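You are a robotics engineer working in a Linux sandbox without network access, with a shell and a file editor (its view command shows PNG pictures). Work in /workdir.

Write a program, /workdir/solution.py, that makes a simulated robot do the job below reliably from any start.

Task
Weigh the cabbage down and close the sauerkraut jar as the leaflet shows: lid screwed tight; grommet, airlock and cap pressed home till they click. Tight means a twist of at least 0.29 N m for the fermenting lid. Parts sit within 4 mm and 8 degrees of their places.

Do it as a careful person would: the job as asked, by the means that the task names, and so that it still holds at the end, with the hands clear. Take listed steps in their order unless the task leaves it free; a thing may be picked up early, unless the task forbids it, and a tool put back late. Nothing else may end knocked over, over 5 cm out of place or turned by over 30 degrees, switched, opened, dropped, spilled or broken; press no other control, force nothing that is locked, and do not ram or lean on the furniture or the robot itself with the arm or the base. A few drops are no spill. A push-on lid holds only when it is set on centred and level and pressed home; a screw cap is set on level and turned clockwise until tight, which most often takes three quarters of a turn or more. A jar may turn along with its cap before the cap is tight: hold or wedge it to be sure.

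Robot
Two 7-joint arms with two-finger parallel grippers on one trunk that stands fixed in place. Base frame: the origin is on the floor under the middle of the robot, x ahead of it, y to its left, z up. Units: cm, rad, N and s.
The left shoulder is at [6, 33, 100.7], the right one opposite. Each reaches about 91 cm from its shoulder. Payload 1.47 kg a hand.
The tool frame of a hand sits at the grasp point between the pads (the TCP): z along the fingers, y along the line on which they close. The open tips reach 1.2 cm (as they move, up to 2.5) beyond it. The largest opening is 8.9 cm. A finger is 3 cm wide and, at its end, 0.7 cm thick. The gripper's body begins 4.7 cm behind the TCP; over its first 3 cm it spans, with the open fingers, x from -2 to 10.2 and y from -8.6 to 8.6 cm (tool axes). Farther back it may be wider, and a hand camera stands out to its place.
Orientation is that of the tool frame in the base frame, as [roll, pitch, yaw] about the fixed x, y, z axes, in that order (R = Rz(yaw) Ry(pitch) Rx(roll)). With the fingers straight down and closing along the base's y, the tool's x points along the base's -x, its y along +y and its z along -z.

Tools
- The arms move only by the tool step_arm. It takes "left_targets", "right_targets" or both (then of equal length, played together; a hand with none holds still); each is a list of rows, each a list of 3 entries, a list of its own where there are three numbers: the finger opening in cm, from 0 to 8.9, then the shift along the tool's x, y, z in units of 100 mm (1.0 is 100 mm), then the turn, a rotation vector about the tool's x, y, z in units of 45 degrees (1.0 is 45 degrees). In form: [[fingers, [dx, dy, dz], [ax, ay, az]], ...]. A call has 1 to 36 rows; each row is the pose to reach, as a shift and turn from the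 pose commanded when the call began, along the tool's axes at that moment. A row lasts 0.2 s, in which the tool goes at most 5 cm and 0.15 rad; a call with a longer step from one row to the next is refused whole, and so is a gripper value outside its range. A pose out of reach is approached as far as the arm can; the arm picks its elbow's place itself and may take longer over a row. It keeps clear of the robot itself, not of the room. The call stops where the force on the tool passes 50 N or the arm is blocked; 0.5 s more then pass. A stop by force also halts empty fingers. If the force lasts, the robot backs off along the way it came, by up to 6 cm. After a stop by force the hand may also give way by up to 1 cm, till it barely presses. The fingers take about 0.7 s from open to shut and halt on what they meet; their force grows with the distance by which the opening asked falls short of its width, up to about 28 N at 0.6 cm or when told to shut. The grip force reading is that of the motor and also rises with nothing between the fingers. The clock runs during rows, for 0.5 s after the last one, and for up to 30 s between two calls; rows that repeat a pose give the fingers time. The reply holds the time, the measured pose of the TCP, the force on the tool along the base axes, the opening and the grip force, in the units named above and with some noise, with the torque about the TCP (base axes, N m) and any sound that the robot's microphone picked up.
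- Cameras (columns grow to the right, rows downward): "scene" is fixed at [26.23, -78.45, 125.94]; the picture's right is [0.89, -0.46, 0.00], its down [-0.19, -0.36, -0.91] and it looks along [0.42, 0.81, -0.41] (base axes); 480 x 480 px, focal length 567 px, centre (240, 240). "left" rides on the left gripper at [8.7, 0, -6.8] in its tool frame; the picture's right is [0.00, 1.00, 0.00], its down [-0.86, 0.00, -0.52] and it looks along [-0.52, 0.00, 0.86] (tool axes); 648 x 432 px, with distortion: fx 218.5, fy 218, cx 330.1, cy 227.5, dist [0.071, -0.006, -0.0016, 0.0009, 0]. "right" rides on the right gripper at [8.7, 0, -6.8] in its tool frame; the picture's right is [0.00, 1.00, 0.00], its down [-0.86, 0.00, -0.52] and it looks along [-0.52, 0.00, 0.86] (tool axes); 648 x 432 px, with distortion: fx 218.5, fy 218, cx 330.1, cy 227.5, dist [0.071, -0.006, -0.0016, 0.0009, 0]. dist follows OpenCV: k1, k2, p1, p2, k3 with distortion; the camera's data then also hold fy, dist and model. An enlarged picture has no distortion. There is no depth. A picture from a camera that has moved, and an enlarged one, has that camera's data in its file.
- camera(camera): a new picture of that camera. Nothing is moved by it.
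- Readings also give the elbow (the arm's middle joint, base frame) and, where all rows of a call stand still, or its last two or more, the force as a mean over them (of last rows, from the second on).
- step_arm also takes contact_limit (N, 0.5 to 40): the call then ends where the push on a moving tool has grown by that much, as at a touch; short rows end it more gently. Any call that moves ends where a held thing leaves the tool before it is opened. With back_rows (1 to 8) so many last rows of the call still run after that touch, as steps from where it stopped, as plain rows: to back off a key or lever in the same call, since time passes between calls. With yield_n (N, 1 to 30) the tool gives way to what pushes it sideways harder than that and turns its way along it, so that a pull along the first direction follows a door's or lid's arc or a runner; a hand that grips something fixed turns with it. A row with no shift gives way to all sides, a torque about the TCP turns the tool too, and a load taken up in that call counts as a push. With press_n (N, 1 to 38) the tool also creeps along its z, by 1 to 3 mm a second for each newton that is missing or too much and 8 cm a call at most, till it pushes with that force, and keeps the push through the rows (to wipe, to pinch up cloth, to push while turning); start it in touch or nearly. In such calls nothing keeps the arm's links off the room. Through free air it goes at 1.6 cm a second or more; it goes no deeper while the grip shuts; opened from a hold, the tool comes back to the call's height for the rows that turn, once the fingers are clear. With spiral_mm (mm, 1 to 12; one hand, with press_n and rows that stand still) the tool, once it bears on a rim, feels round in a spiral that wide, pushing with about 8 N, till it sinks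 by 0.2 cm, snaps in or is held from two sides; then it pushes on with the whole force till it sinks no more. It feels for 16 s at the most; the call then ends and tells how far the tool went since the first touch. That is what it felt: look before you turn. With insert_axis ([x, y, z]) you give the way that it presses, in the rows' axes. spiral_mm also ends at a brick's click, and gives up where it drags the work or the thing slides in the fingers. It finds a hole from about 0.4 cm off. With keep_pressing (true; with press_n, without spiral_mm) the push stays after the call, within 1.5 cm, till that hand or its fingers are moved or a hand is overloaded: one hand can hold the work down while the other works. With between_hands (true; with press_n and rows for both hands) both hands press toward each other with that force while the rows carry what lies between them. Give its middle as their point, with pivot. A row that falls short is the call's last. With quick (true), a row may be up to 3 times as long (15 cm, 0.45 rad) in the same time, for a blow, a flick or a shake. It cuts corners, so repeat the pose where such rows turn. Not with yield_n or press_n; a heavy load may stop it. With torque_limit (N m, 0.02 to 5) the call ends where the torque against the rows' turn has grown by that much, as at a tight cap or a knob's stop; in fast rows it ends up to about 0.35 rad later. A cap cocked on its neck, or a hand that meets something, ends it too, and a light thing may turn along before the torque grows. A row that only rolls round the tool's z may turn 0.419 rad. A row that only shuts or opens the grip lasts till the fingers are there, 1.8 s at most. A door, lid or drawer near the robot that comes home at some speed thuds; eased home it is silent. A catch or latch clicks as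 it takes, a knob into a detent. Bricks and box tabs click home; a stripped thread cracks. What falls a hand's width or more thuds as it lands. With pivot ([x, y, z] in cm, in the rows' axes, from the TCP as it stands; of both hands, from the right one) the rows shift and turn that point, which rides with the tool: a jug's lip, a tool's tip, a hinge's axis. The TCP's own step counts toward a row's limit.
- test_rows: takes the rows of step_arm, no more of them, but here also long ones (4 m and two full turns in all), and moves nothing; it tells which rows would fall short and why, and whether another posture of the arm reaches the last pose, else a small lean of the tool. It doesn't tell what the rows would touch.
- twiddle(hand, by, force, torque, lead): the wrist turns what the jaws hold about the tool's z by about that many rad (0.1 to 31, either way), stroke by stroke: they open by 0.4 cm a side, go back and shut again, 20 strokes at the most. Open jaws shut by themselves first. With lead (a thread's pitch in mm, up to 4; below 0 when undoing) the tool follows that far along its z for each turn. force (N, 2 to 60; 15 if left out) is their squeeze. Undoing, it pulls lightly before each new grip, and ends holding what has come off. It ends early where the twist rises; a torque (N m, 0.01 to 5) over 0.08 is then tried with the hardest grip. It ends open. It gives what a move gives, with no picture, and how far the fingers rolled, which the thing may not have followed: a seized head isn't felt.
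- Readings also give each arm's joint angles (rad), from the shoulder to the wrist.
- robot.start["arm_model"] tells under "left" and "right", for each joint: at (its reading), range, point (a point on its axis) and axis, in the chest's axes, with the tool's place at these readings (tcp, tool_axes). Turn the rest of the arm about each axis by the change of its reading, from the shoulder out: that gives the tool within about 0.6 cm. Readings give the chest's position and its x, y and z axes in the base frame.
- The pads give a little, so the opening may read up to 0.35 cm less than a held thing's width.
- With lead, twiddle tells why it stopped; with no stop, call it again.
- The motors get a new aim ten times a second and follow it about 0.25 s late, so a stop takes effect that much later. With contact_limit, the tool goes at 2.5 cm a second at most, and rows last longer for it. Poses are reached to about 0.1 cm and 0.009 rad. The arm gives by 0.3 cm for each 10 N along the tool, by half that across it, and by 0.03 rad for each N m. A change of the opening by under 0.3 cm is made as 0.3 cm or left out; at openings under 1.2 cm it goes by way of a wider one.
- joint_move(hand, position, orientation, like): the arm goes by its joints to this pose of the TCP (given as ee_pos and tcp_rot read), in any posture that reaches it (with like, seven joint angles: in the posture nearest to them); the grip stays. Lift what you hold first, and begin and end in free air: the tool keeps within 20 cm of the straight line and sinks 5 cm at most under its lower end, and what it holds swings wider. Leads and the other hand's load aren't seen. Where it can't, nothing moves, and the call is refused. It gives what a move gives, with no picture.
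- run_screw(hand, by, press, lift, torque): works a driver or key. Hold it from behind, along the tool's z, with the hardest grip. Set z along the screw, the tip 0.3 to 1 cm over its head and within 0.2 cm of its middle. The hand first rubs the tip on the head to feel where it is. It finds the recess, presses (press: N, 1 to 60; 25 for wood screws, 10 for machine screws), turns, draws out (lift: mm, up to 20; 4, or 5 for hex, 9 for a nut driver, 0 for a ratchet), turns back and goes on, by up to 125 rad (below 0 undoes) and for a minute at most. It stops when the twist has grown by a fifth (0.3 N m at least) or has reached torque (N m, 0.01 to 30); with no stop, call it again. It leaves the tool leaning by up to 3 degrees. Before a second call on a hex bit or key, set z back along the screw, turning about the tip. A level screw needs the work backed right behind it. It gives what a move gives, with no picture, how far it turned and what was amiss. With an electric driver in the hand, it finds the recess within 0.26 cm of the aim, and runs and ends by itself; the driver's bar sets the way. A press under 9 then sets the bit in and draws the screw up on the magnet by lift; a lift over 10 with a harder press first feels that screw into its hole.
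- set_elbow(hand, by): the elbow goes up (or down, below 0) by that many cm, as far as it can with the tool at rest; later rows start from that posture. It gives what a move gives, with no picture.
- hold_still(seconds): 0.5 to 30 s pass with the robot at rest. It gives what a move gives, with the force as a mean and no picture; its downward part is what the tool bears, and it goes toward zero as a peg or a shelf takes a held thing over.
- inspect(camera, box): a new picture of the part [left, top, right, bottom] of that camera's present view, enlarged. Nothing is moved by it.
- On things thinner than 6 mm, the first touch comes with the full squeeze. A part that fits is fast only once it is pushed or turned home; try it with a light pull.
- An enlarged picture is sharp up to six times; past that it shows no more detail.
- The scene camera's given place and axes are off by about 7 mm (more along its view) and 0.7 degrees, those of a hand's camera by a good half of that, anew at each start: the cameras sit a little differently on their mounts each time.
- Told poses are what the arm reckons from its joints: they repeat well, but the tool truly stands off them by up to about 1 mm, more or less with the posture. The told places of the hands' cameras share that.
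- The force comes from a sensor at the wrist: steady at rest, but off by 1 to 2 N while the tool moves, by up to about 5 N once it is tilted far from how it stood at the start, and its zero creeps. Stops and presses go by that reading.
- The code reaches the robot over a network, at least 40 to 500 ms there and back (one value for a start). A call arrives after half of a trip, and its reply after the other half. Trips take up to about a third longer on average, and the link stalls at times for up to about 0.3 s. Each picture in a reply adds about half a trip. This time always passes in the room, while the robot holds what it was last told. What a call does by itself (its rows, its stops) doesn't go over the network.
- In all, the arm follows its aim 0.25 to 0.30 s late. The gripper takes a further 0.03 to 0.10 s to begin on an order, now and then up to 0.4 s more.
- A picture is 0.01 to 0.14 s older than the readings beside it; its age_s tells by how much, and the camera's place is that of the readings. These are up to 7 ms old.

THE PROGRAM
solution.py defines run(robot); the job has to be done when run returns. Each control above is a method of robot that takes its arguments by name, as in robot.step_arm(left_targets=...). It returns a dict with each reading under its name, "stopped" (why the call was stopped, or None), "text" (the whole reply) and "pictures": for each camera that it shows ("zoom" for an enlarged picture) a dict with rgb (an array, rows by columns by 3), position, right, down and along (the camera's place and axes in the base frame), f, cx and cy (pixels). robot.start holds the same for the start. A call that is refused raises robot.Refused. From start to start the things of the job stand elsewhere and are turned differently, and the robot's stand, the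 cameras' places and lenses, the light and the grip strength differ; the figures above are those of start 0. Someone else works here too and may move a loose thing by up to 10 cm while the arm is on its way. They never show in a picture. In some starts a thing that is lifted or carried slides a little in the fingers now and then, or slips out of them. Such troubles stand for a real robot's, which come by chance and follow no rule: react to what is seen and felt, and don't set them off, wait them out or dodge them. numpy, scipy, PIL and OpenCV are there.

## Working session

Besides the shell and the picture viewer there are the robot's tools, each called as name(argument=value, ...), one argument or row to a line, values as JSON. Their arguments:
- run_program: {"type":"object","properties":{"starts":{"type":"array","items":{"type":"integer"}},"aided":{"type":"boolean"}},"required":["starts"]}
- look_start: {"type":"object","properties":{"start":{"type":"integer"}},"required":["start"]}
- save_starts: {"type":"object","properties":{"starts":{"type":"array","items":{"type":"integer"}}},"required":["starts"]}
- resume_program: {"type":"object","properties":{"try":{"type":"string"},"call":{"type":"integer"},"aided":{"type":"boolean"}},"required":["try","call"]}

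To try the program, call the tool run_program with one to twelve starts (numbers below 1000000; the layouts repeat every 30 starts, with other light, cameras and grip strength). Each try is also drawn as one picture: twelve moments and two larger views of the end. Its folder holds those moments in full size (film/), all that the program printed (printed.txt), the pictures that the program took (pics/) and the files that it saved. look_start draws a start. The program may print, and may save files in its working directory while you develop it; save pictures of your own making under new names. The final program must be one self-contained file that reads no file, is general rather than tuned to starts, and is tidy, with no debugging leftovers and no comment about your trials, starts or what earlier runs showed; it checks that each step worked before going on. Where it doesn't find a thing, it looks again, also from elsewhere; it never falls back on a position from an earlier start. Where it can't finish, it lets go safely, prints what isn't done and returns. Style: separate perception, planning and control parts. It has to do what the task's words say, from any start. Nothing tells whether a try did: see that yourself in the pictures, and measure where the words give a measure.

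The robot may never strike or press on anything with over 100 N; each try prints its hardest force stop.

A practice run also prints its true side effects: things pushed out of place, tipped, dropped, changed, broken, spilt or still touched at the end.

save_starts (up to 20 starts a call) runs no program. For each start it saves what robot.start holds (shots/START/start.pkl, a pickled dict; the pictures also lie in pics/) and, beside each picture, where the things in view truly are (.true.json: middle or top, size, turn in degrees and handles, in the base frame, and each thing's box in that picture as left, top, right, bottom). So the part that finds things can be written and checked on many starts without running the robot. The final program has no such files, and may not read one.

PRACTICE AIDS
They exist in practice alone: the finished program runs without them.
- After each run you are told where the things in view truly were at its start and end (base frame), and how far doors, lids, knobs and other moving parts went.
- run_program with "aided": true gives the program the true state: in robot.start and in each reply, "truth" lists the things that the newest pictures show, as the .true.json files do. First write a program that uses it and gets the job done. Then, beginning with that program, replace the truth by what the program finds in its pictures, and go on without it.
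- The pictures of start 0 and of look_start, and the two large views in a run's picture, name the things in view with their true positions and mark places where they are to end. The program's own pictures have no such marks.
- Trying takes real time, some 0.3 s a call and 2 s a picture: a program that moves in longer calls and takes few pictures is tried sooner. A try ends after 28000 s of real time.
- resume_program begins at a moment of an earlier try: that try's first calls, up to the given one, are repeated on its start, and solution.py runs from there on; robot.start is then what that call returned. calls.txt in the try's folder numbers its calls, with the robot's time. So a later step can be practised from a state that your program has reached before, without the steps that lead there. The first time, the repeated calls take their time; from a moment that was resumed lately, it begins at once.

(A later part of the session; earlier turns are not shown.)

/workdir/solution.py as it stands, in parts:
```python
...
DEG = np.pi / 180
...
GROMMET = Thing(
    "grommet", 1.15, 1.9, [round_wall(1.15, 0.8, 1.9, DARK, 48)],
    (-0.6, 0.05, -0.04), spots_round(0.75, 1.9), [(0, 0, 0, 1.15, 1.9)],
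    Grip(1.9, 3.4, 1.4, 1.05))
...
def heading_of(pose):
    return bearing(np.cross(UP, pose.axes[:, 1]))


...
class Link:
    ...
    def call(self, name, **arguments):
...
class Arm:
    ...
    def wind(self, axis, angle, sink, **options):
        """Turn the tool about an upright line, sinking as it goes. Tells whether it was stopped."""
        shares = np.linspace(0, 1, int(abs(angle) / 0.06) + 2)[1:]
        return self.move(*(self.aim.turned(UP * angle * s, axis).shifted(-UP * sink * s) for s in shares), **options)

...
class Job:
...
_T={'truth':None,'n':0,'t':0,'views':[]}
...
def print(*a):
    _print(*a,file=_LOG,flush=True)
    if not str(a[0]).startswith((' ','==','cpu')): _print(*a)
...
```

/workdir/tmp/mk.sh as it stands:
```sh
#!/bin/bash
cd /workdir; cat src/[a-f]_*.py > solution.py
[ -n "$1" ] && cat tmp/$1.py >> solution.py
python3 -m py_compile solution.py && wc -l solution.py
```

run_program(
  starts=[74,78,79,90,91,92,93,94],
  aided=true,
)

```text
start 74: the program ran to its end; ended at 637 s after 335 calls; force stops 0; side effects: none; picture: runs/070_start74/film.png
truly, at the start (base frame, cm): press disc middle [62.5, 3.5, 76.7], turned -90.0 degrees; half weight middle [62.5, 12.4, 76.5], turned -90.0 degrees; half weight middle [73.0, 12.4, 76.5], turned -90.0 degrees; sealing ring middle [62.5, -7.6, 75.4], turned -90.0 degrees; float bell middle [60.0, -29.0, 76.5], turned -90.0 degrees; fermenting lid middle [62.5, -19.8, 76.6], turned -90.0 degrees; rubber grommet middle [74.0, -25.0, 77.4], turned -90.0 degrees; airlock cup middle [74.0, -30.8, 78.9], turned -90.0 degrees; dust cap middle [66.5, -31.2, 75.6], turned -90.0 degrees
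truly, at the end (base frame, cm): press disc middle [81.6, -9.1, 85.3], turned -93.0 degrees; half weight middle [81.8, -7.0, 85.4], turned 89.0 degrees; half weight middle [81.4, -11.2, 85.4], turned -93.0 degrees; sealing ring middle [81.5, -9.1, 87.3], turned -91.0 degrees; float bell middle [81.4, -9.2, 93.1], turned -91.0 degrees; fermenting lid middle [81.5, -9.0, 88.0], turned 158.0 degrees; rubber grommet middle [81.5, -9.0, 89.7], turned -65.0 degrees; airlock cup middle [81.5, -9.0, 92.2], turned -90.0 degrees; dust cap middle [81.5, -9.0, 95.5], turned -90.0 degrees; slate slab middle [73.5, -9.0, 75.7], turned -90.0 degrees; sauerkraut jar middle [81.5, -9.0, 81.3], turned -94.0 degrees
The lid is tight; it bore 0.42 N m.
The dust cap has caught on the rim; lining it up again.
The jar is closed.

start 78: the program ran to its end; ended at 714 s after 350 calls; force stops 0; side effects: none; picture: runs/070_start78/film.png
truly, at the start (base frame, cm): press disc middle [62.5, 3.5, 76.7], turned -90.0 degrees; half weight middle [62.5, 12.4, 76.5], turned -90.0 degrees; half weight middle [73.0, 12.4, 76.5], turned -90.0 degrees; sealing ring middle [62.5, -7.6, 75.4], turned -90.0 degrees; float bell middle [60.0, -29.0, 76.5], turned -90.0 degrees; fermenting lid middle [62.5, -19.8, 76.6], turned -90.0 degrees; rubber grommet middle [74.0, -25.0, 77.4], turned -90.0 degrees; airlock cup middle [74.0, -30.8, 78.9], turned -90.0 degrees; dust cap middle [66.5, -31.2, 75.6], turned -90.0 degrees
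truly, at the end (base frame, cm): press disc middle [81.6, -9.0, 85.3], turned -94.0 degrees; half weight middle [81.6, -6.9, 85.4], turned 90.0 degrees; half weight middle [81.6, -11.2, 85.4], turned -91.0 degrees; sealing ring middle [81.5, -9.0, 87.3], turned -92.0 degrees; fermenting lid middle [81.5, -9.0, 88.0], turned 172.0 degrees; rubber grommet middle [81.5, -9.0, 89.6], turned -65.0 degrees; airlock cup middle [81.5, -9.0, 92.2], turned -85.0 degrees; dust cap middle [81.5, -9.0, 95.5], turned -90.0 degrees; slate slab middle [73.5, -9.0, 75.7], turned -90.0 degrees; sauerkraut jar middle [81.5, -9.0, 81.3], turned -93.0 degrees
The lid is tight; it bore 0.48 N m.
The dust cap has caught on the rim; lining it up again.
The dust cap has caught on the rim; lining it up again.
The jar is closed.

start 79: the program ran to its end; ended at 668 s after 353 calls; force stops 0; side effects: none; picture: runs/070_start79/film.png
truly, at the start (base frame, cm): press disc middle [62.5, 3.5, 76.7], turned -90.0 degrees; half weight middle [62.5, 12.4, 76.5], turned -90.0 degrees; half weight middle [73.0, 12.4, 76.5], turned -90.0 degrees; sealing ring middle [62.5, -7.6, 75.4], turned -90.0 degrees; float bell middle [60.0, -29.0, 76.5], turned -90.0 degrees; fermenting lid middle [62.5, -19.8, 76.6], turned -90.0 degrees; rubber grommet middle [74.0, -25.0, 77.4], turned -90.0 degrees; airlock cup middle [74.0, -30.8, 78.9], turned -90.0 degrees; dust cap middle [66.5, -31.2, 75.6], turned -90.0 degrees
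truly, at the end (base frame, cm): press disc middle [81.5, -9.0, 85.3], turned -94.0 degrees; half weight middle [81.7, -7.0, 85.4], turned 88.0 degrees; half weight middle [81.3, -11.1, 85.4], turned -95.0 degrees; sealing ring middle [81.5, -9.0, 87.3], turned -91.0 degrees; float bell middle [81.5, -9.1, 93.1], turned -91.0 degrees; fermenting lid middle [81.5, -9.0, 88.0], turned 172.0 degrees; rubber grommet middle [81.5, -9.0, 89.6], turned -64.0 degrees; airlock cup middle [81.5, -9.0, 92.2], turned -85.0 degrees; dust cap middle [81.5, -9.0, 95.5], turned -90.0 degrees; slate slab middle [73.5, -9.0, 75.7], turned -90.0 degrees; sauerkraut jar middle [81.5, -9.0, 81.3], turned -94.0 degrees
Trying again: the half weight slipped out of the fingers.
The lid is tight; it bore 0.45 N m.
The jar is closed.

start 90: the program ran to its end; ended at 617 s after 325 calls; force stops 0; side effects: none; picture: runs/070_start90/film.png
truly, at the start (base frame, cm): press disc middle [62.5, 3.5, 76.7], turned -90.0 degrees; half weight middle [62.5, 12.4, 76.5], turned -90.0 degrees; half weight middle [73.0, 12.4, 76.5], turned -90.0 degrees; sealing ring middle [62.5, -7.6, 75.4], turned -90.0 degrees; float bell middle [60.0, -29.0, 76.5], turned -90.0 degrees; fermenting lid middle [62.5, -19.8, 76.6], turned -90.0 degrees; rubber grommet middle [74.0, -25.0, 77.4], turned -90.0 degrees; airlock cup middle [74.0, -30.8, 78.9], turned -90.0 degrees; dust cap middle [66.5, -31.2, 75.6], turned -90.0 degrees
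truly, at the end (base frame, cm): press disc middle [81.5, -9.0, 85.3], turned -94.0 degrees; half weight middle [81.6, -6.9, 85.4], turned 88.0 degrees; half weight middle [81.4, -11.0, 85.4], turned -97.0 degrees; sealing ring middle [81.5, -9.0, 87.3], turned -92.0 degrees; float bell middle [81.5, -9.1, 93.1], turned -91.0 degrees; fermenting lid middle [81.5, -9.0, 88.0], turned 173.0 degrees; rubber grommet middle [81.5, -9.0, 89.6], turned -68.0 degrees; airlock cup middle [81.5, -9.0, 92.2], turned -86.0 degrees; dust cap middle [81.5, -9.0, 95.5], turned -90.0 degrees; slate slab middle [73.5, -9.0, 75.7], turned -90.0 degrees; sauerkraut jar middle [81.5, -9.0, 81.3], turned -94.0 degrees
The lid is tight; it bore 0.43 N m.
The jar is closed.

start 91: the program ran to its end; ended at 666 s after 356 calls; force stops 0; side effects: none; picture: runs/070_start91/film.png
truly, at the start (base frame, cm): press disc middle [62.5, 3.5, 76.7], turned -90.0 degrees; half weight middle [62.5, 12.4, 76.5], turned -90.0 degrees; half weight middle [73.0, 12.4, 76.5], turned -90.0 degrees; sealing ring middle [62.5, -7.6, 75.4], turned -90.0 degrees; float bell middle [60.0, -29.0, 76.5], turned -90.0 degrees; fermenting lid middle [62.5, -19.8, 76.6], turned -90.0 degrees; rubber grommet middle [74.0, -25.0, 77.4], turned -90.0 degrees; airlock cup middle [74.0, -30.8, 78.9], turned -90.0 degrees; dust cap middle [66.5, -31.2, 75.6], turned -90.0 degrees
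truly, at the end (base frame, cm): press disc middle [81.4, -9.0, 85.3], turned -93.0 degrees; half weight middle [81.5, -6.9, 85.4], turned 87.0 degrees; half weight middle [81.4, -11.1, 85.4], turned -92.0 degrees; sealing ring middle [81.4, -8.9, 87.3], turned -92.0 degrees; float bell middle [81.4, -9.1, 93.1], turned -88.0 degrees; fermenting lid middle [81.5, -9.0, 88.0], turned 171.0 degrees; rubber grommet middle [81.4, -9.0, 89.6], turned -65.0 degrees; airlock cup middle [81.4, -9.0, 92.2], turned -89.0 degrees; dust cap middle [81.4, -9.0, 95.5], turned -89.0 degrees; slate slab middle [73.5, -9.0, 75.7], turned -90.0 degrees; sauerkraut jar middle [81.5, -9.0, 81.3], turned -94.0 degrees
The half weight does not sit right yet.
The lid is tight; it bore 0.44 N m.
The jar is closed.

start 92: the program ran to its end; ended at 592 s after 331 calls; force stops 0; side effects: none; picture: runs/070_start92/film.png
truly, at the start (base frame, cm): press disc middle [62.5, 3.5, 76.7], turned -90.0 degrees; half weight middle [62.5, 12.4, 76.5], turned -90.0 degrees; half weight middle [73.0, 12.4, 76.5], turned -90.0 degrees; sealing ring middle [62.5, -7.6, 75.4], turned -90.0 degrees; float bell middle [60.0, -29.0, 76.5], turned -90.0 degrees; fermenting lid middle [62.5, -19.8, 76.6], turned -90.0 degrees; rubber grommet middle [74.0, -25.0, 77.4], turned -90.0 degrees; airlock cup middle [74.0, -30.8, 78.9], turned -90.0 degrees; dust cap middle [66.5, -31.2, 75.6], turned -90.0 degrees
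truly, at the end (base frame, cm): press disc middle [81.6, -9.0, 85.3], turned -94.0 degrees; half weight middle [81.7, -6.9, 85.4], turned 88.0 degrees; half weight middle [81.4, -11.2, 85.4], turned -95.0 degrees; sealing ring middle [81.5, -9.0, 87.3], turned -92.0 degrees; fermenting lid middle [81.5, -9.0, 88.0], turned 171.0 degrees; rubber grommet middle [81.5, -9.0, 89.7], turned -66.0 degrees; airlock cup middle [81.5, -9.0, 92.2], turned -85.0 degrees; dust cap middle [81.5, -9.0, 95.5], turned -90.0 degrees; slate slab middle [73.5, -9.0, 75.7], turned -90.0 degrees; sauerkraut jar middle [81.5, -9.0, 81.3], turned -94.0 degrees
The lid is tight; it bore 0.43 N m.
The jar is closed.

start 93: the program ran to its end; ended at 720 s after 321 calls; force stops 0; side effects: none; picture: runs/070_start93/film.png
truly, at the start (base frame, cm): press disc middle [62.5, 3.5, 76.7], turned -90.0 degrees; half weight middle [62.5, 12.4, 76.5], turned -90.0 degrees; half weight middle [73.0, 12.4, 76.5], turned -90.0 degrees; sealing ring middle [62.5, -7.6, 75.4], turned -90.0 degrees; float bell middle [60.0, -29.0, 76.5], turned -90.0 degrees; fermenting lid middle [62.5, -19.8, 76.6], turned -90.0 degrees; rubber grommet middle [74.0, -25.0, 77.4], turned -90.0 degrees; airlock cup middle [74.0, -30.8, 78.9], turned -90.0 degrees; dust cap middle [66.5, -31.2, 75.6], turned -90.0 degrees
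truly, at the end (base frame, cm): press disc middle [81.5, -8.9, 85.3], turned -93.0 degrees; half weight middle [81.6, -6.9, 85.4], turned 89.0 degrees; half weight middle [81.4, -11.1, 85.4], turned -92.0 degrees; sealing ring middle [81.5, -9.1, 87.3], turned -92.0 degrees; float bell middle [81.5, -9.0, 93.1], turned -91.0 degrees; fermenting lid middle [81.5, -9.0, 88.0], turned 173.0 degrees; rubber grommet middle [81.5, -9.0, 89.7], turned -64.0 degrees; airlock cup middle [81.5, -9.0, 92.2], turned -89.0 degrees; dust cap middle [81.5, -9.0, 95.5], turned -90.0 degrees; slate slab middle [73.5, -9.0, 75.7], turned -90.0 degrees; sauerkraut jar middle [81.5, -9.0, 81.3], turned -93.0 degrees
The lid is tight; it bore 0.56 N m.
The jar is closed.

start 94: the program ran to its end; ended at 707 s after 371 calls; force stops 0; side effects: none; picture: runs/070_start94/film.png
truly, at the start (base frame, cm): press disc middle [62.5, 3.5, 76.7], turned -90.0 degrees; half weight middle [62.5, 12.4, 76.5], turned -90.0 degrees; half weight middle [73.0, 12.4, 76.5], turned -90.0 degrees; sealing ring middle [62.5, -7.6, 75.4], turned -90.0 degrees; float bell middle [60.0, -29.0, 76.5], turned -90.0 degrees; fermenting lid middle [62.5, -19.8, 76.6], turned -90.0 degrees; rubber grommet middle [74.0, -25.0, 77.4], turned -90.0 degrees; airlock cup middle [74.0, -30.8, 78.9], turned -90.0 degrees; dust cap middle [66.5, -31.2, 75.6], turned -90.0 degrees
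truly, at the end (base frame, cm): press disc middle [81.5, -9.0, 85.3], turned -94.0 degrees; half weight middle [81.7, -7.0, 85.4], turned 87.0 degrees; half weight middle [81.4, -11.1, 85.4], turned -95.0 degrees; sealing ring middle [81.5, -9.1, 87.3], turned -96.0 degrees; float bell middle [81.5, -9.1, 93.1], turned -96.0 degrees; fermenting lid middle [81.5, -9.0, 88.0], turned 171.0 degrees; rubber grommet middle [81.5, -9.0, 89.6], turned -59.0 degrees; airlock cup middle [81.5, -9.0, 92.2], turned -85.0 degrees; dust cap middle [81.5, -9.0, 95.5], turned -90.0 degrees; slate slab middle [73.5, -9.0, 75.7], turned -90.0 degrees; sauerkraut jar middle [81.5, -9.0, 81.3], turned -94.0 degrees
Trying again: the half weight slipped out of the fingers.
The lid is tight; it bore 0.45 N m.
The jar is closed.
```

```bash
cd /workdir; python3 tmp/an.py 070; for f in runs/070*/log.txt; do echo -n "$(basename $(dirname $f)) "; grep "mount miss" $f | sed 's/np.float64//g; s/  */ /g' | tr '\n' ' ' | cut -c1-220; done
```

```text
##### 070_start74
 [77] HELD weight [65.44 9.98 76.99] s 0.86 d [-0.03 -0.04 -0. ] tilt 0.2 yaw 20.0 err [-0.02 -0.14 -0.31] Ttilt 0 Tyaw 20.0
The lid is tight; it bore 0.42 N m.
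The dust cap has caught on the rim; lining it up again.
The jar is closed.
  Tz 0.14 0.19 0.4 0.37 0.5 | snaps ['16.06N lag 1.89', '19.83N lag 2.45', '20.69N lag 2.34']
##### 070_start78
 [108] misfit weight [81.55 -7.15 83.85] s 0.96 d [0.06 0.11 0.03] tilt 0.0 yaw 93.6 err [ 0.04 -0. -0.05] Ttilt 0 Tyaw 94.0
 [112] misfit weight [81.56 -7.15 83.84] s 0.96 d [0.06 0.11 0.03] tilt 0.0 yaw 93.6 err [ 0.04 0. -0.06] Ttilt 0 Tyaw 94.0
The lid is tight; it bore 0.48 N m.
The dust cap has caught on the rim; lining it up again.
The dust cap has caught on the rim; lining it up again.
The jar is closed.
  Tz 0.26 0.35 0.54 0.42 0.59 | snaps ['15.69N lag 1.69', '8.9N lag 1.77', '14.11N lag 1.62']
##### 070_start79
 [57] HELD weight [ 79.54 -10.47 88.92] s 1.00 d [-0.05 -0.01 -0.46] tilt 0.0 yaw -92.3 err [ 0.03 -0.02 -0.18] Ttilt 1 Tyaw -93.0
 [90] ['stopped in row 1 (right hand): the held thing left the tool'] z 83.11
Trying again: the half weight slipped out of the fingers.
The lid is tight; it bore 0.45 N m.
The jar is closed.
  Tz 0.29 0.4 0.2 0.4 0.11 | snaps ['15.72N lag 1.92', '14.67N lag 1.49', '20.27N lag 2.97']
##### 070_start90
 [62] HELD weight [ 79.11 -10.76 88.83] s 1.00 d [-0.09 -0.03 -0.46] tilt 0.1 yaw -88.5 err [ 0.01 -0.01 -0.57] Ttilt 0 Tyaw -90.0
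 [71] misfit weight [ 81.49 -10.74 83.5 ] s 0.95 d [-0. -0.02 -0.24] tilt 0.0 yaw -93.1 err [-0.13 0.11 -0.4 ] Ttilt 0 Tyaw -93.0
 [110] misfit weight [81.4 -6.95 83.58] s 0.98 d [-0.07 0.17 -0.16] tilt 0.0 yaw 93.3 err [-0.12 0.2 -0.32] Ttilt 0 Tyaw 92.0
 [112] misfit weight [ 81.51 -10.73 83.5 ] s 0.94 d [ 0.03 -0.01 -0.24] tilt 0.0 yaw -92.8 err [-0.1 0.02 -0.4 ] Ttilt 0 Tyaw -93.0
 [114] misfit weight [81.4 -6.93 83.57] s 1.00 d [-0.07 0.18 -0.17] tilt 0.0 yaw 93.2 err [-0.12 0.22 -0.33] Ttilt 0 Tyaw 92.0
The lid is tight; it bore 0.43 N m.
The jar is closed.
  Tz -0.21 0.17 0.36 0.31 0.35 | snaps ['18.97N lag 2.36', '12.06N lag 2.21', '19.84N lag 2.37']
##### 070_start91
 [73] misfit weight [ 81.58 -10.85 83.73] s 0.98 d [ 0.03 -0.11 -0.15] tilt 0.0 yaw -93.0 err [-0.04 0.1 -0.17] Ttilt 0 Tyaw -93.0
The half weight does not sit right yet.
The lid is tight; it bore 0.44 N m.
The jar is closed.
  Tz 0.01 0.25 0.38 0.47 0.68 | snaps ['19.28N lag 2.98', '20.82N lag 2.51', "15.22N lag 1.79 !      [352] ['heard: snap, pop'] z 99.06", '21.05N lag 2.51']
##### 070_start92
 [65] misfit weight [ 81.48 -10.9 83.57] s 1.00 d [-0.07 -0.14 -0.24] tilt 0.0 yaw -90.9 err [-0.03 0.05 -0.33] Ttilt 0 Tyaw -91.0
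 [105] misfit weight [ 81.48 -10.93 83.52] s 1.00 d [-0.06 -0.18 -0.3 ] tilt 0.0 yaw -90.8 err [-0.02 0.02 -0.38] Ttilt 0 Tyaw -91.0
The lid is tight; it bore 0.43 N m.
The jar is closed.
  Tz 0.32 0.15 0.45 0.53 0.5 | snaps ['15.81N lag 1.81', '0.25N lag 1.77', '12.13N lag 1.23']
##### 070_start93
 [77] HELD weight [66.19 9.78 76.91] s 0.84 d [-0.03 -0.07 0. ] tilt 0.2 yaw 19.6 err [-0.07 -0.03 -0.09] Ttilt 2 Tyaw 20.0
 [109] misfit weight [81.42 -7.05 83.78] s 0.99 d [0.01 0.08 0.02] tilt 0.0 yaw 92.8 err [-0.09 0.1 -0.12] Ttilt 0 Tyaw 93.0
 [113] misfit weight [81.44 -7.05 83.79] s 0.98 d [0.02 0.08 0.03] tilt 0.0 yaw 92.8 err [-0.08 0.09 -0.11] Ttilt 0 Tyaw 93.0
The lid is tight; it bore 0.56 N m.
The jar is closed.
  Tz 0.02 0.0 -0.18 0.53 0.53 | snaps ['17.21N lag 2.93', '20.18N lag 3.30', '20.9N lag 3.05']
##### 070_start94
 [96] ['stopped in row 7 (right hand): the held thing left the tool'] z 91.8
Trying again: the half weight slipped out of the fingers.
The lid is tight; it bore 0.45 N m.
 [302] HELD ock cup [ 77.87 -10.08 92.45] s 0.98 d [-0.04 -0.01 0.04] tilt 0.3 err [-0.04 0. -0. ] Ttilt 2
The jar is closed.
  Tz 0.29 0.24 0.45 0.5 0.03 | snaps ['14.66N lag 1.80', '15.85N lag 1.74', '20.31N lag 2.36']
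070_start74  mount miss 0.037 6 ((73.10115116946284), 3.0) [ 62.46 -19.87 75.04]  mount miss 0.045 6 ((74.95413439253635), 0.02) [ 62.46 -19.87 74.96] 
070_start78  mount miss 0.050 6 ((75.46859232732893), 3.0) [ 62.53 -19.87 75.07]  mount miss 0.055 6 ((74.9634446814172), 0.02) [ 62.54 -19.87 74.97] 
070_start79  mount miss 0.050 6 ((75.08354398779629), 3.0) [ 62.44 -19.85 75.14]  mount miss 0.047 6 ((74.98651440139776), 0.02) [ 62.45 -19.85 74.99] 
070_start90  mount miss 0.035 6 ((74.94719833777985), 3.0) [ 62.43 -19.74 74.97]  mount miss 0.042 6 ((74.91636421324404), 0.02) [ 62.43 -19.74 74.92] 
070_start91  mount miss 0.064 6 ((75.51470296135534), 3.0) [ 62.49 -19.73 75.19]  mount miss 0.071 6 ((75.00062563888571), 0.02) [ 62.49 -19.73 75. ] 
070_start92  mount miss 0.033 6 ((76.22983245436315), 3.0) [ 62.5 -19.78 75.07]  mount miss 0.042 6 ((74.92935964502821), 0.02) [ 62.51 -19.78 74.93] 
070_start93  mount miss 0.034 6 ((75.44370342468602), 3.0) [ 62.42 -19.78 74.98]  mount miss 0.033 6 ((74.91651440139776), 0.02) [ 62.42 -19.78 74.92] 
070_start94  mount miss 0.052 6 ((75.72391136522523), 3.0) [ 62.48 -19.85 75.1 ]  mount miss 0.050 6 ((74.9211137871719), 0.02) [ 62.49 -19.84 74.92] 
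```

```bash
cd /workdir; for s in 90 79; do grep "Tz\|torque" runs/070_start$s/log.txt | tail -9 | sed 's/  */ /g' | cut -c1-140; echo; done; for s in 74 78; do awk '/== fit dust/{p=1} p' runs/070_start$s/log.txt | grep -v "CONTACT" | sed 's/  */ /g' | cut -c1-150 | head -24; done; for f in runs/070*/log.txt runs/047*/log.txt; do awk '/== fit dust/{p=1} p' $f | grep "lower left.*foot \[" | sed 's/.*foot \[[^ ]* *[^ ]* *\([0-9.]*\) *\]/\1/' | tr '\n' ' '; echo -n "| "; done
```

```text
 h 14 z 91.24 Tz -0.03 F [ 0.1 -0.2 2.8] w 3.97
 h -22 z 91.19 Tz -0.07 F [-2.2 -0.5 2.8] w 3.97
 h 14 z 91.16 Tz -0.04 F [-1.1 0.3 2.8] w 4.09
 [205] ['stopped in row 6 (right hand): the torque grew by the amount asked'] z 91.13
 h -3 z 91.13 Tz -0.21 F [0.1 1.3 0.3] w 4.09
 h -3 z 91.13 Tz 0.17 F [-0.8 0.2 0. ] w 4.09
 h -4 z 91.13 Tz 0.36 F [-1.3 -0.6 -0.3] w 4.09
 h -4 z 91.13 Tz 0.31 F [-1.4 -0.7 -0.6] w 4.09
 h -6 z 91.12 Tz 0.35 F [-0.7 -0.6 -0.4] w 4.09

 h -12 z 91.24 Tz 0.15 F [ 2.7 -0.3 0.4] w 4.07
 h -13 z 91.24 Tz 0.23 F [-0.2 -1.2 0.3] w 4.07
 h -16 z 91.24 Tz 0.14 F [ 2. -0.9 0.1] w 4.05
 h 57 z 91.23 Tz 0.34 F [-2. 1. 3.9] w 4.07
 h 56 z 91.24 Tz 0.29 F [1.6 1.9 3. ] w 4.07
 h 55 z 91.24 Tz 0.4 F [1.5 2.7 3.3] w 4.07
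 h 55 z 91.24 Tz 0.2 F [1.8 3. 3. ] w 4.07
 h 54 z 91.23 Tz 0.4 F [3. 3.4 3.2] w 4.07
 h 53 z 91.23 Tz 0.11 F [-1.5 0. 1.7] w 4.07

== fit dust cap t 556.2 call 289
 [292] measure ust cap [ 66.56 -31.37 74.94] s 1.00 d [ 0.03 -0.01 -0.01] tilt 0.0 err [ 0.06 -0.17 -0.06] Ttilt 0
 [296] pick_up ust cap [ 66.56 -31.33 74.91] s 0.96 d [ 0.01 0.04 -0.05] tilt 0.0 err [ 0.06 -0.13 -0.09] Ttilt 0
 [298] pick_up h 10->10 lean 31 goal [81.49 -9.06 94.9 ] merit 5.1 w 4.06 f 27.6 q [ 0.34 -0.56 0.02]
 [300] HELD ust cap [77.24 -9.87 97.59] s 0.89 d [ 0. -0. -0.02] tilt 0.4 err [ 0.05 -0.07 -0.11] Ttilt 0
 [300] measure_bas ock cup [81.49 -9.09 88.5 ] s 1.00 d [ 0. -0.03 0. ] tilt 0 err [-0.01 -0.09 -0.05] Ttilt 0
 [308] lower left 1.44 foot [81.52 -9.08 95.74]
The dust cap has caught on the rim; lining it up again.
 [311] HELD ust cap [77.25 -9.88 97.59] s 0.89 d [ 0.01 0. -0.02] tilt 0.1 err [ 0.05 0.02 -0.11] Ttilt 0
 [311] measure_bas ock cup [81.5 -9.07 88.5 ] s 1.00 d [0.01 0.02 0. ] tilt 0 err [-0. -0.07 -0.05] Ttilt 0
 [316] lower left 0.65 foot [81.49 -9.06 94.97]
 [320] misfit ust cap [81.47 -9.07 94.96] s 1.00 d [-0.02 0. 0.06] tilt 0.0 err [-0.03 0.03 -0.04] Ttilt 0
 [327] lower left 0.55 foot None
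 push [-0.05 0.62 1.52] z 99.15 lag 0.01
 push [1.25 1.09 4.74] z 99.15 lag 0.51
 push [ 1.98 1.13 12.8 ] z 99.11 lag 1.44
 push [-0.08 0.45 16.79] z 99.07 lag 1.87
 [332] ['heard: snap'] z 98.96
 push [ 0.43 0.65 20.69] z 98.96 lag 2.34
 push [ 0.43 0.65 20.69] z 99.0 lag 1.80
 [333] press_home latched 3 foot [81.44 -9.09 99. ]
The jar is closed.
cpu 32 s
== fit dust cap t 612.2 call 297
 [300] measure ust cap [ 66.51 -31.23 74.94] s 1.00 d [ 0.03 -0.02 -0.02] tilt 0.0 err [ 0.01 -0.03 -0.06] Ttilt 0
 [303] pick_up ust cap [ 66.51 -31.2 74.93] s 0.97 d [ 0. 0.03 -0.03] tilt 0.0 err [ 0.01 0. -0.07] Ttilt 0
 [305] pick_up h 10->10 lean 31 goal [81.53 -9.07 94.92] merit 5.1 w 4.03 f 16.4 q [ 0.37 -0.66 0.02]
 [307] HELD ust cap [ 77.22 -10. 97.49] s 0.91 d [-0.01 0.04 -0.02] tilt 0.3 err [ 0.02 -0. -0.11] Ttilt 0
 [307] measure_bas ock cup [81.52 -9.06 88.52] s 1.00 d [-0.01 0.02 0. ] tilt 0 err [ 0.02 -0.06 -0.03] Ttilt 0
 [313] lower left 1.36 foot [81.57 -9.02 95.68]
The dust cap has caught on the rim; lining it up again.
 [316] HELD ust cap [77.29 -9.95 97.64] s 0.95 d [-0.01 -0. -0.02] tilt 0.1 err [-0.01 -0.05 -0.06] Ttilt 0
 [316] measure_bas ock cup [81.56 -9.07 88.52] s 1.00 d [ 0.04 -0.02 0. ] tilt 0 err [ 0.06 -0.07 -0.03] Ttilt 0
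 [320] lower left 1.34 foot [81.44 -9.08 95.69]
The dust cap has caught on the rim; lining it up again.
 [323] HELD ust cap [77.34 -9.91 97.57] s 0.95 d [ 0.02 0.01 -0.01] tilt 0.0 err [ 0.04 -0.01 -0.13] Ttilt 0
 [323] measure_bas ock cup [81.54 -9.06 88.52] s 1.00 d [-0.02 0.01 0. ] tilt 0 err [ 0.04 -0.06 -0.03] Ttilt 0
 [335] lower left 0.60 foot [81.55 -9.04 94.97]
 [339] misfit ust cap [81.57 -9.06 95.07] s 1.00 d [0.03 0. 0.15] tilt 0.0 err [ 0.07 -0.06 0.07] Ttilt 0
 [343] lower left 0.65 foot None
 push [ 0.71 -0.51 0.45] z 99.21 lag 0.01
 push [ 0.16 -0.84 4.61] z 99.18 lag 0.48
 push [ 1.9 -0.1 10.06] z 99.14 lag 1.11
 [347] ['heard: snap'] z 99.02
 push [ 2.65 -0.06 14.11] z 99.02 lag 1.62
 push [ 2.65 -0.06 14.11] z 99.05 lag 1.14
 [348] press_home latched 3 foot [81.49 -9.09 99.05]
95.74 94.97 | 95.68 95.69 94.97 | 95.05 | 94.95 | 95.06 | 94.96 | 94.97 | 94.97 | 94.92 | 95.07 | 94.64 | 94.72 | 94.88 | 95.03 | | 94.98 | 95.12 | 94.99 | 95. | 94.83 | 
```

```bash
cd /workdir; ls runs/070_start90/ | grep ck_; cat tmp/x_stop.py; cat > tmp/x_tq.py <<'EOF'

_rt=Arm.resting_twist
def _rt2(s,n):
    v=[_rt(s,1) for _ in range(6)]; print('   idle',np.array(v),'mean %.3f sd %.3f'%(np.mean(v),np.std(v,ddof=1))); return np.mean(v[:n])
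Arm.resting_twist=_rt2
def _wr(self,axis,idle,enough):
    for k in range(8):
        self.wind(axis,-1.2*DEG,0.0,rest=2); v=[self.twist]+[_rt(self,1) for _ in range(5)]
        _T['truth']=self.link.call('camera',camera='right').get('truth')
        print('   step',k,'h %.1f'%(heading_of(self.pose)/DEG),np.array(v),'mean %.3f'%np.mean(v),[(t['name'][:5],t['yaw']) for t in _T['truth'] if t['name'] in('fermenting lid','sauerkraut jar')])
        if np.mean(v)-idle>.55: break
    return np.mean(v)-idle
Arm.wring=_wr
_f2=Job.fit
def _f3(s,item):
    if item.thing is GROMMET: raise SystemExit
    _f2(s,item)
Job.fit=_f3
EOF
cp runs/070_start90/ck_*_tighten.pkl tmp/resume.pkl; tmp/mk.sh dev; cat tmp/x_tq.py >> solution.py
```

```text
ck_114_sealing_ring.pkl
ck_136_lid.pkl
ck_158_tighten.pkl
ck_214_grommet.pkl
ck_242_airlock_cup.pkl
ck_271_float_bell.pkl
ck_288_dust_cap.pkl
ck_28_press_disc.pkl
ck_49_half_weight.pkl
ck_71_half_weight.pkl

# ---- practice only: stop after the part in hand ----
_ff0=Job.fit
def _ff(s,item):
    if not item.fitted and item.thing.name!=_T['resume']['tag']: raise Stuck('test over')
    _ff0(s,item)
Job.fit=_ff
2186 solution.py
```

resume_program(
  try="070_start90",
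  call=158,
  aided=true,
)

```text
start 90: the program ran to its end; ended at 619 s after 244 calls; force stops 0; side effects: none; picture: runs/071_start90/film.png
truly, at the start (base frame, cm): press disc middle [62.5, 3.5, 76.7], turned -90.0 degrees; half weight middle [62.5, 12.4, 76.5], turned -90.0 degrees; half weight middle [73.0, 12.4, 76.5], turned -90.0 degrees; sealing ring middle [62.5, -7.6, 75.4], turned -90.0 degrees; float bell middle [60.0, -29.0, 76.5], turned -90.0 degrees; fermenting lid middle [62.5, -19.8, 76.6], turned -90.0 degrees; rubber grommet middle [74.0, -25.0, 77.4], turned -90.0 degrees; airlock cup middle [74.0, -30.8, 78.9], turned -90.0 degrees; dust cap middle [66.5, -31.2, 75.6], turned -90.0 degrees
truly, at the end (base frame, cm): press disc middle [81.3, -9.1, 85.3], turned -96.0 degrees; half weight middle [81.5, -7.0, 85.4], turned 86.0 degrees; half weight middle [81.0, -11.2, 85.4], turned -96.0 degrees; sealing ring middle [81.5, -9.0, 87.3], turned -88.0 degrees; float bell middle [60.0, -29.0, 76.5], turned -90.0 degrees; fermenting lid middle [81.5, -9.0, 88.0], turned 167.0 degrees; rubber grommet middle [74.0, -25.0, 77.4], turned -90.0 degrees; airlock cup middle [74.0, -30.8, 78.9], turned -90.0 degrees; dust cap middle [66.5, -31.2, 75.6], turned -90.0 degrees; sauerkraut jar middle [81.5, -9.0, 81.3], turned -94.0 degrees; slate slab middle [73.5, -9.0, 75.7], turned -90.0 degrees; airlock leaflet middle [103.0, -1.0, 87.3], turned -88.0 degrees
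The lid is tight; it bore 0.58 N m.
```

```bash
cd /workdir; grep "idle\|step \|torque" runs/071_start90/log.txt | sed 's/  */ /g' | cut -c1-170
```

```text
 idle [-0.08 -0.08 -0.08 -0.08 -0.08 -0.08] mean -0.080 sd 0.000
 idle [-0.06 -0.06 -0.07 -0.07 -0.07 -0.07] mean -0.067 sd 0.005
 idle [-0.07 -0.06 -0.07 -0.06 -0.07 -0.07] mean -0.067 sd 0.005
 idle [-0.05 -0.06 -0.05 -0.05 -0.06 -0.05] mean -0.053 sd 0.005
 idle [-0.1 -0.11 -0.1 -0.1 -0.1 -0.1 ] mean -0.102 sd 0.004
 idle [-0.09 -0.08 -0.09 -0.09 -0.08 -0.08] mean -0.085 sd 0.005
 step 0 h -23.4 [0.24 0.21 0.17 0.16 0.15 0.14] mean 0.178 [('ferme', 172.0), ('sauer', -94.0)]
 step 1 h -24.6 [0.35 0.29 0.26 0.24 0.19 0.16] mean 0.248 [('ferme', 172.0), ('sauer', -94.0)]
 step 2 h -25.8 [0.4 0.31 0.3 0.3 0.27 0.23] mean 0.302 [('ferme', 171.0), ('sauer', -94.0)]
 step 3 h -27.0 [0.37 0.35 0.29 0.23 0.23 0.2 ] mean 0.278 [('ferme', 171.0), ('sauer', -94.0)]
 step 4 h -28.2 [0.33 0.3 0.26 0.23 0.21 0.19] mean 0.253 [('ferme', 170.0), ('sauer', -94.0)]
 step 5 h -29.3 [0.41 0.36 0.33 0.29 0.27 0.24] mean 0.317 [('ferme', 170.0), ('sauer', -94.0)]
 step 6 h -30.4 [0.36 0.31 0.28 0.28 0.25 0.24] mean 0.287 [('ferme', 170.0), ('sauer', -94.0)]
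 step 7 h -31.5 [0.25 0.24 0.23 0.19 0.19 0.18] mean 0.213 [('ferme', 170.0), ('sauer', -94.0)]
 idle [-0.07 -0.06 -0.05 -0.06 -0.06 -0.05] mean -0.058 sd 0.008
 step 0 h 57.0 [0.37 0.35 0.32 0.31 0.21 0.12] mean 0.280 [('ferme', 169.0), ('sauer', -94.0)]
 step 1 h 55.5 [0.36 0.28 0.13 0.41 0.15 0.31] mean 0.273 [('ferme', 169.0), ('sauer', -94.0)]
 step 2 h 54.4 [0.39 0.06 0.39 0.28 0.02 0.02] mean 0.193 [('ferme', 169.0), ('sauer', -94.0)]
 step 3 h 53.4 [0.39 0.39 0.05 0.37 0.08 0.06] mean 0.223 [('ferme', 169.0), ('sauer', -94.0)]
 step 4 h 51.9 [0.26 0.36 0.27 0.15 0.23 0.23] mean 0.250 [('ferme', 169.0), ('sauer', -94.0)]
 step 5 h 51.0 [0.41 0.42 0.38 0.37 0.04 0.2 ] mean 0.303 [('ferme', 168.0), ('sauer', -94.0)]
 step 6 h 50.0 [0.48 0.17 0.3 0.41 0.31 0.17] mean 0.307 [('ferme', 168.0), ('sauer', -94.0)]
 step 7 h 48.5 [0.29 0.4 0.44 0.06 0.1 0.26] mean 0.258 [('ferme', 168.0), ('sauer', -94.0)]
 idle [-0.09 -0.1 -0.09 -0.09 -0.08 -0.1 ] mean -0.092 sd 0.008
 step 0 h 57.1 [0.45 0.4 0.43 0.38 0.49 0.15] mean 0.383 [('ferme', 168.0), ('sauer', -94.0)]
 step 1 h 56.0 [ 0.62 0.54 0.57 -0.01 0.45 0.08] mean 0.375 [('ferme', 168.0), ('sauer', -94.0)]
 step 2 h 54.4 [0.68 0.67 0.17 0.56 0.25 0.57] mean 0.483 [('ferme', 167.0), ('sauer', -94.0)]
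```

```bash
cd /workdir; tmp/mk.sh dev
```

```text
2186 solution.py
```

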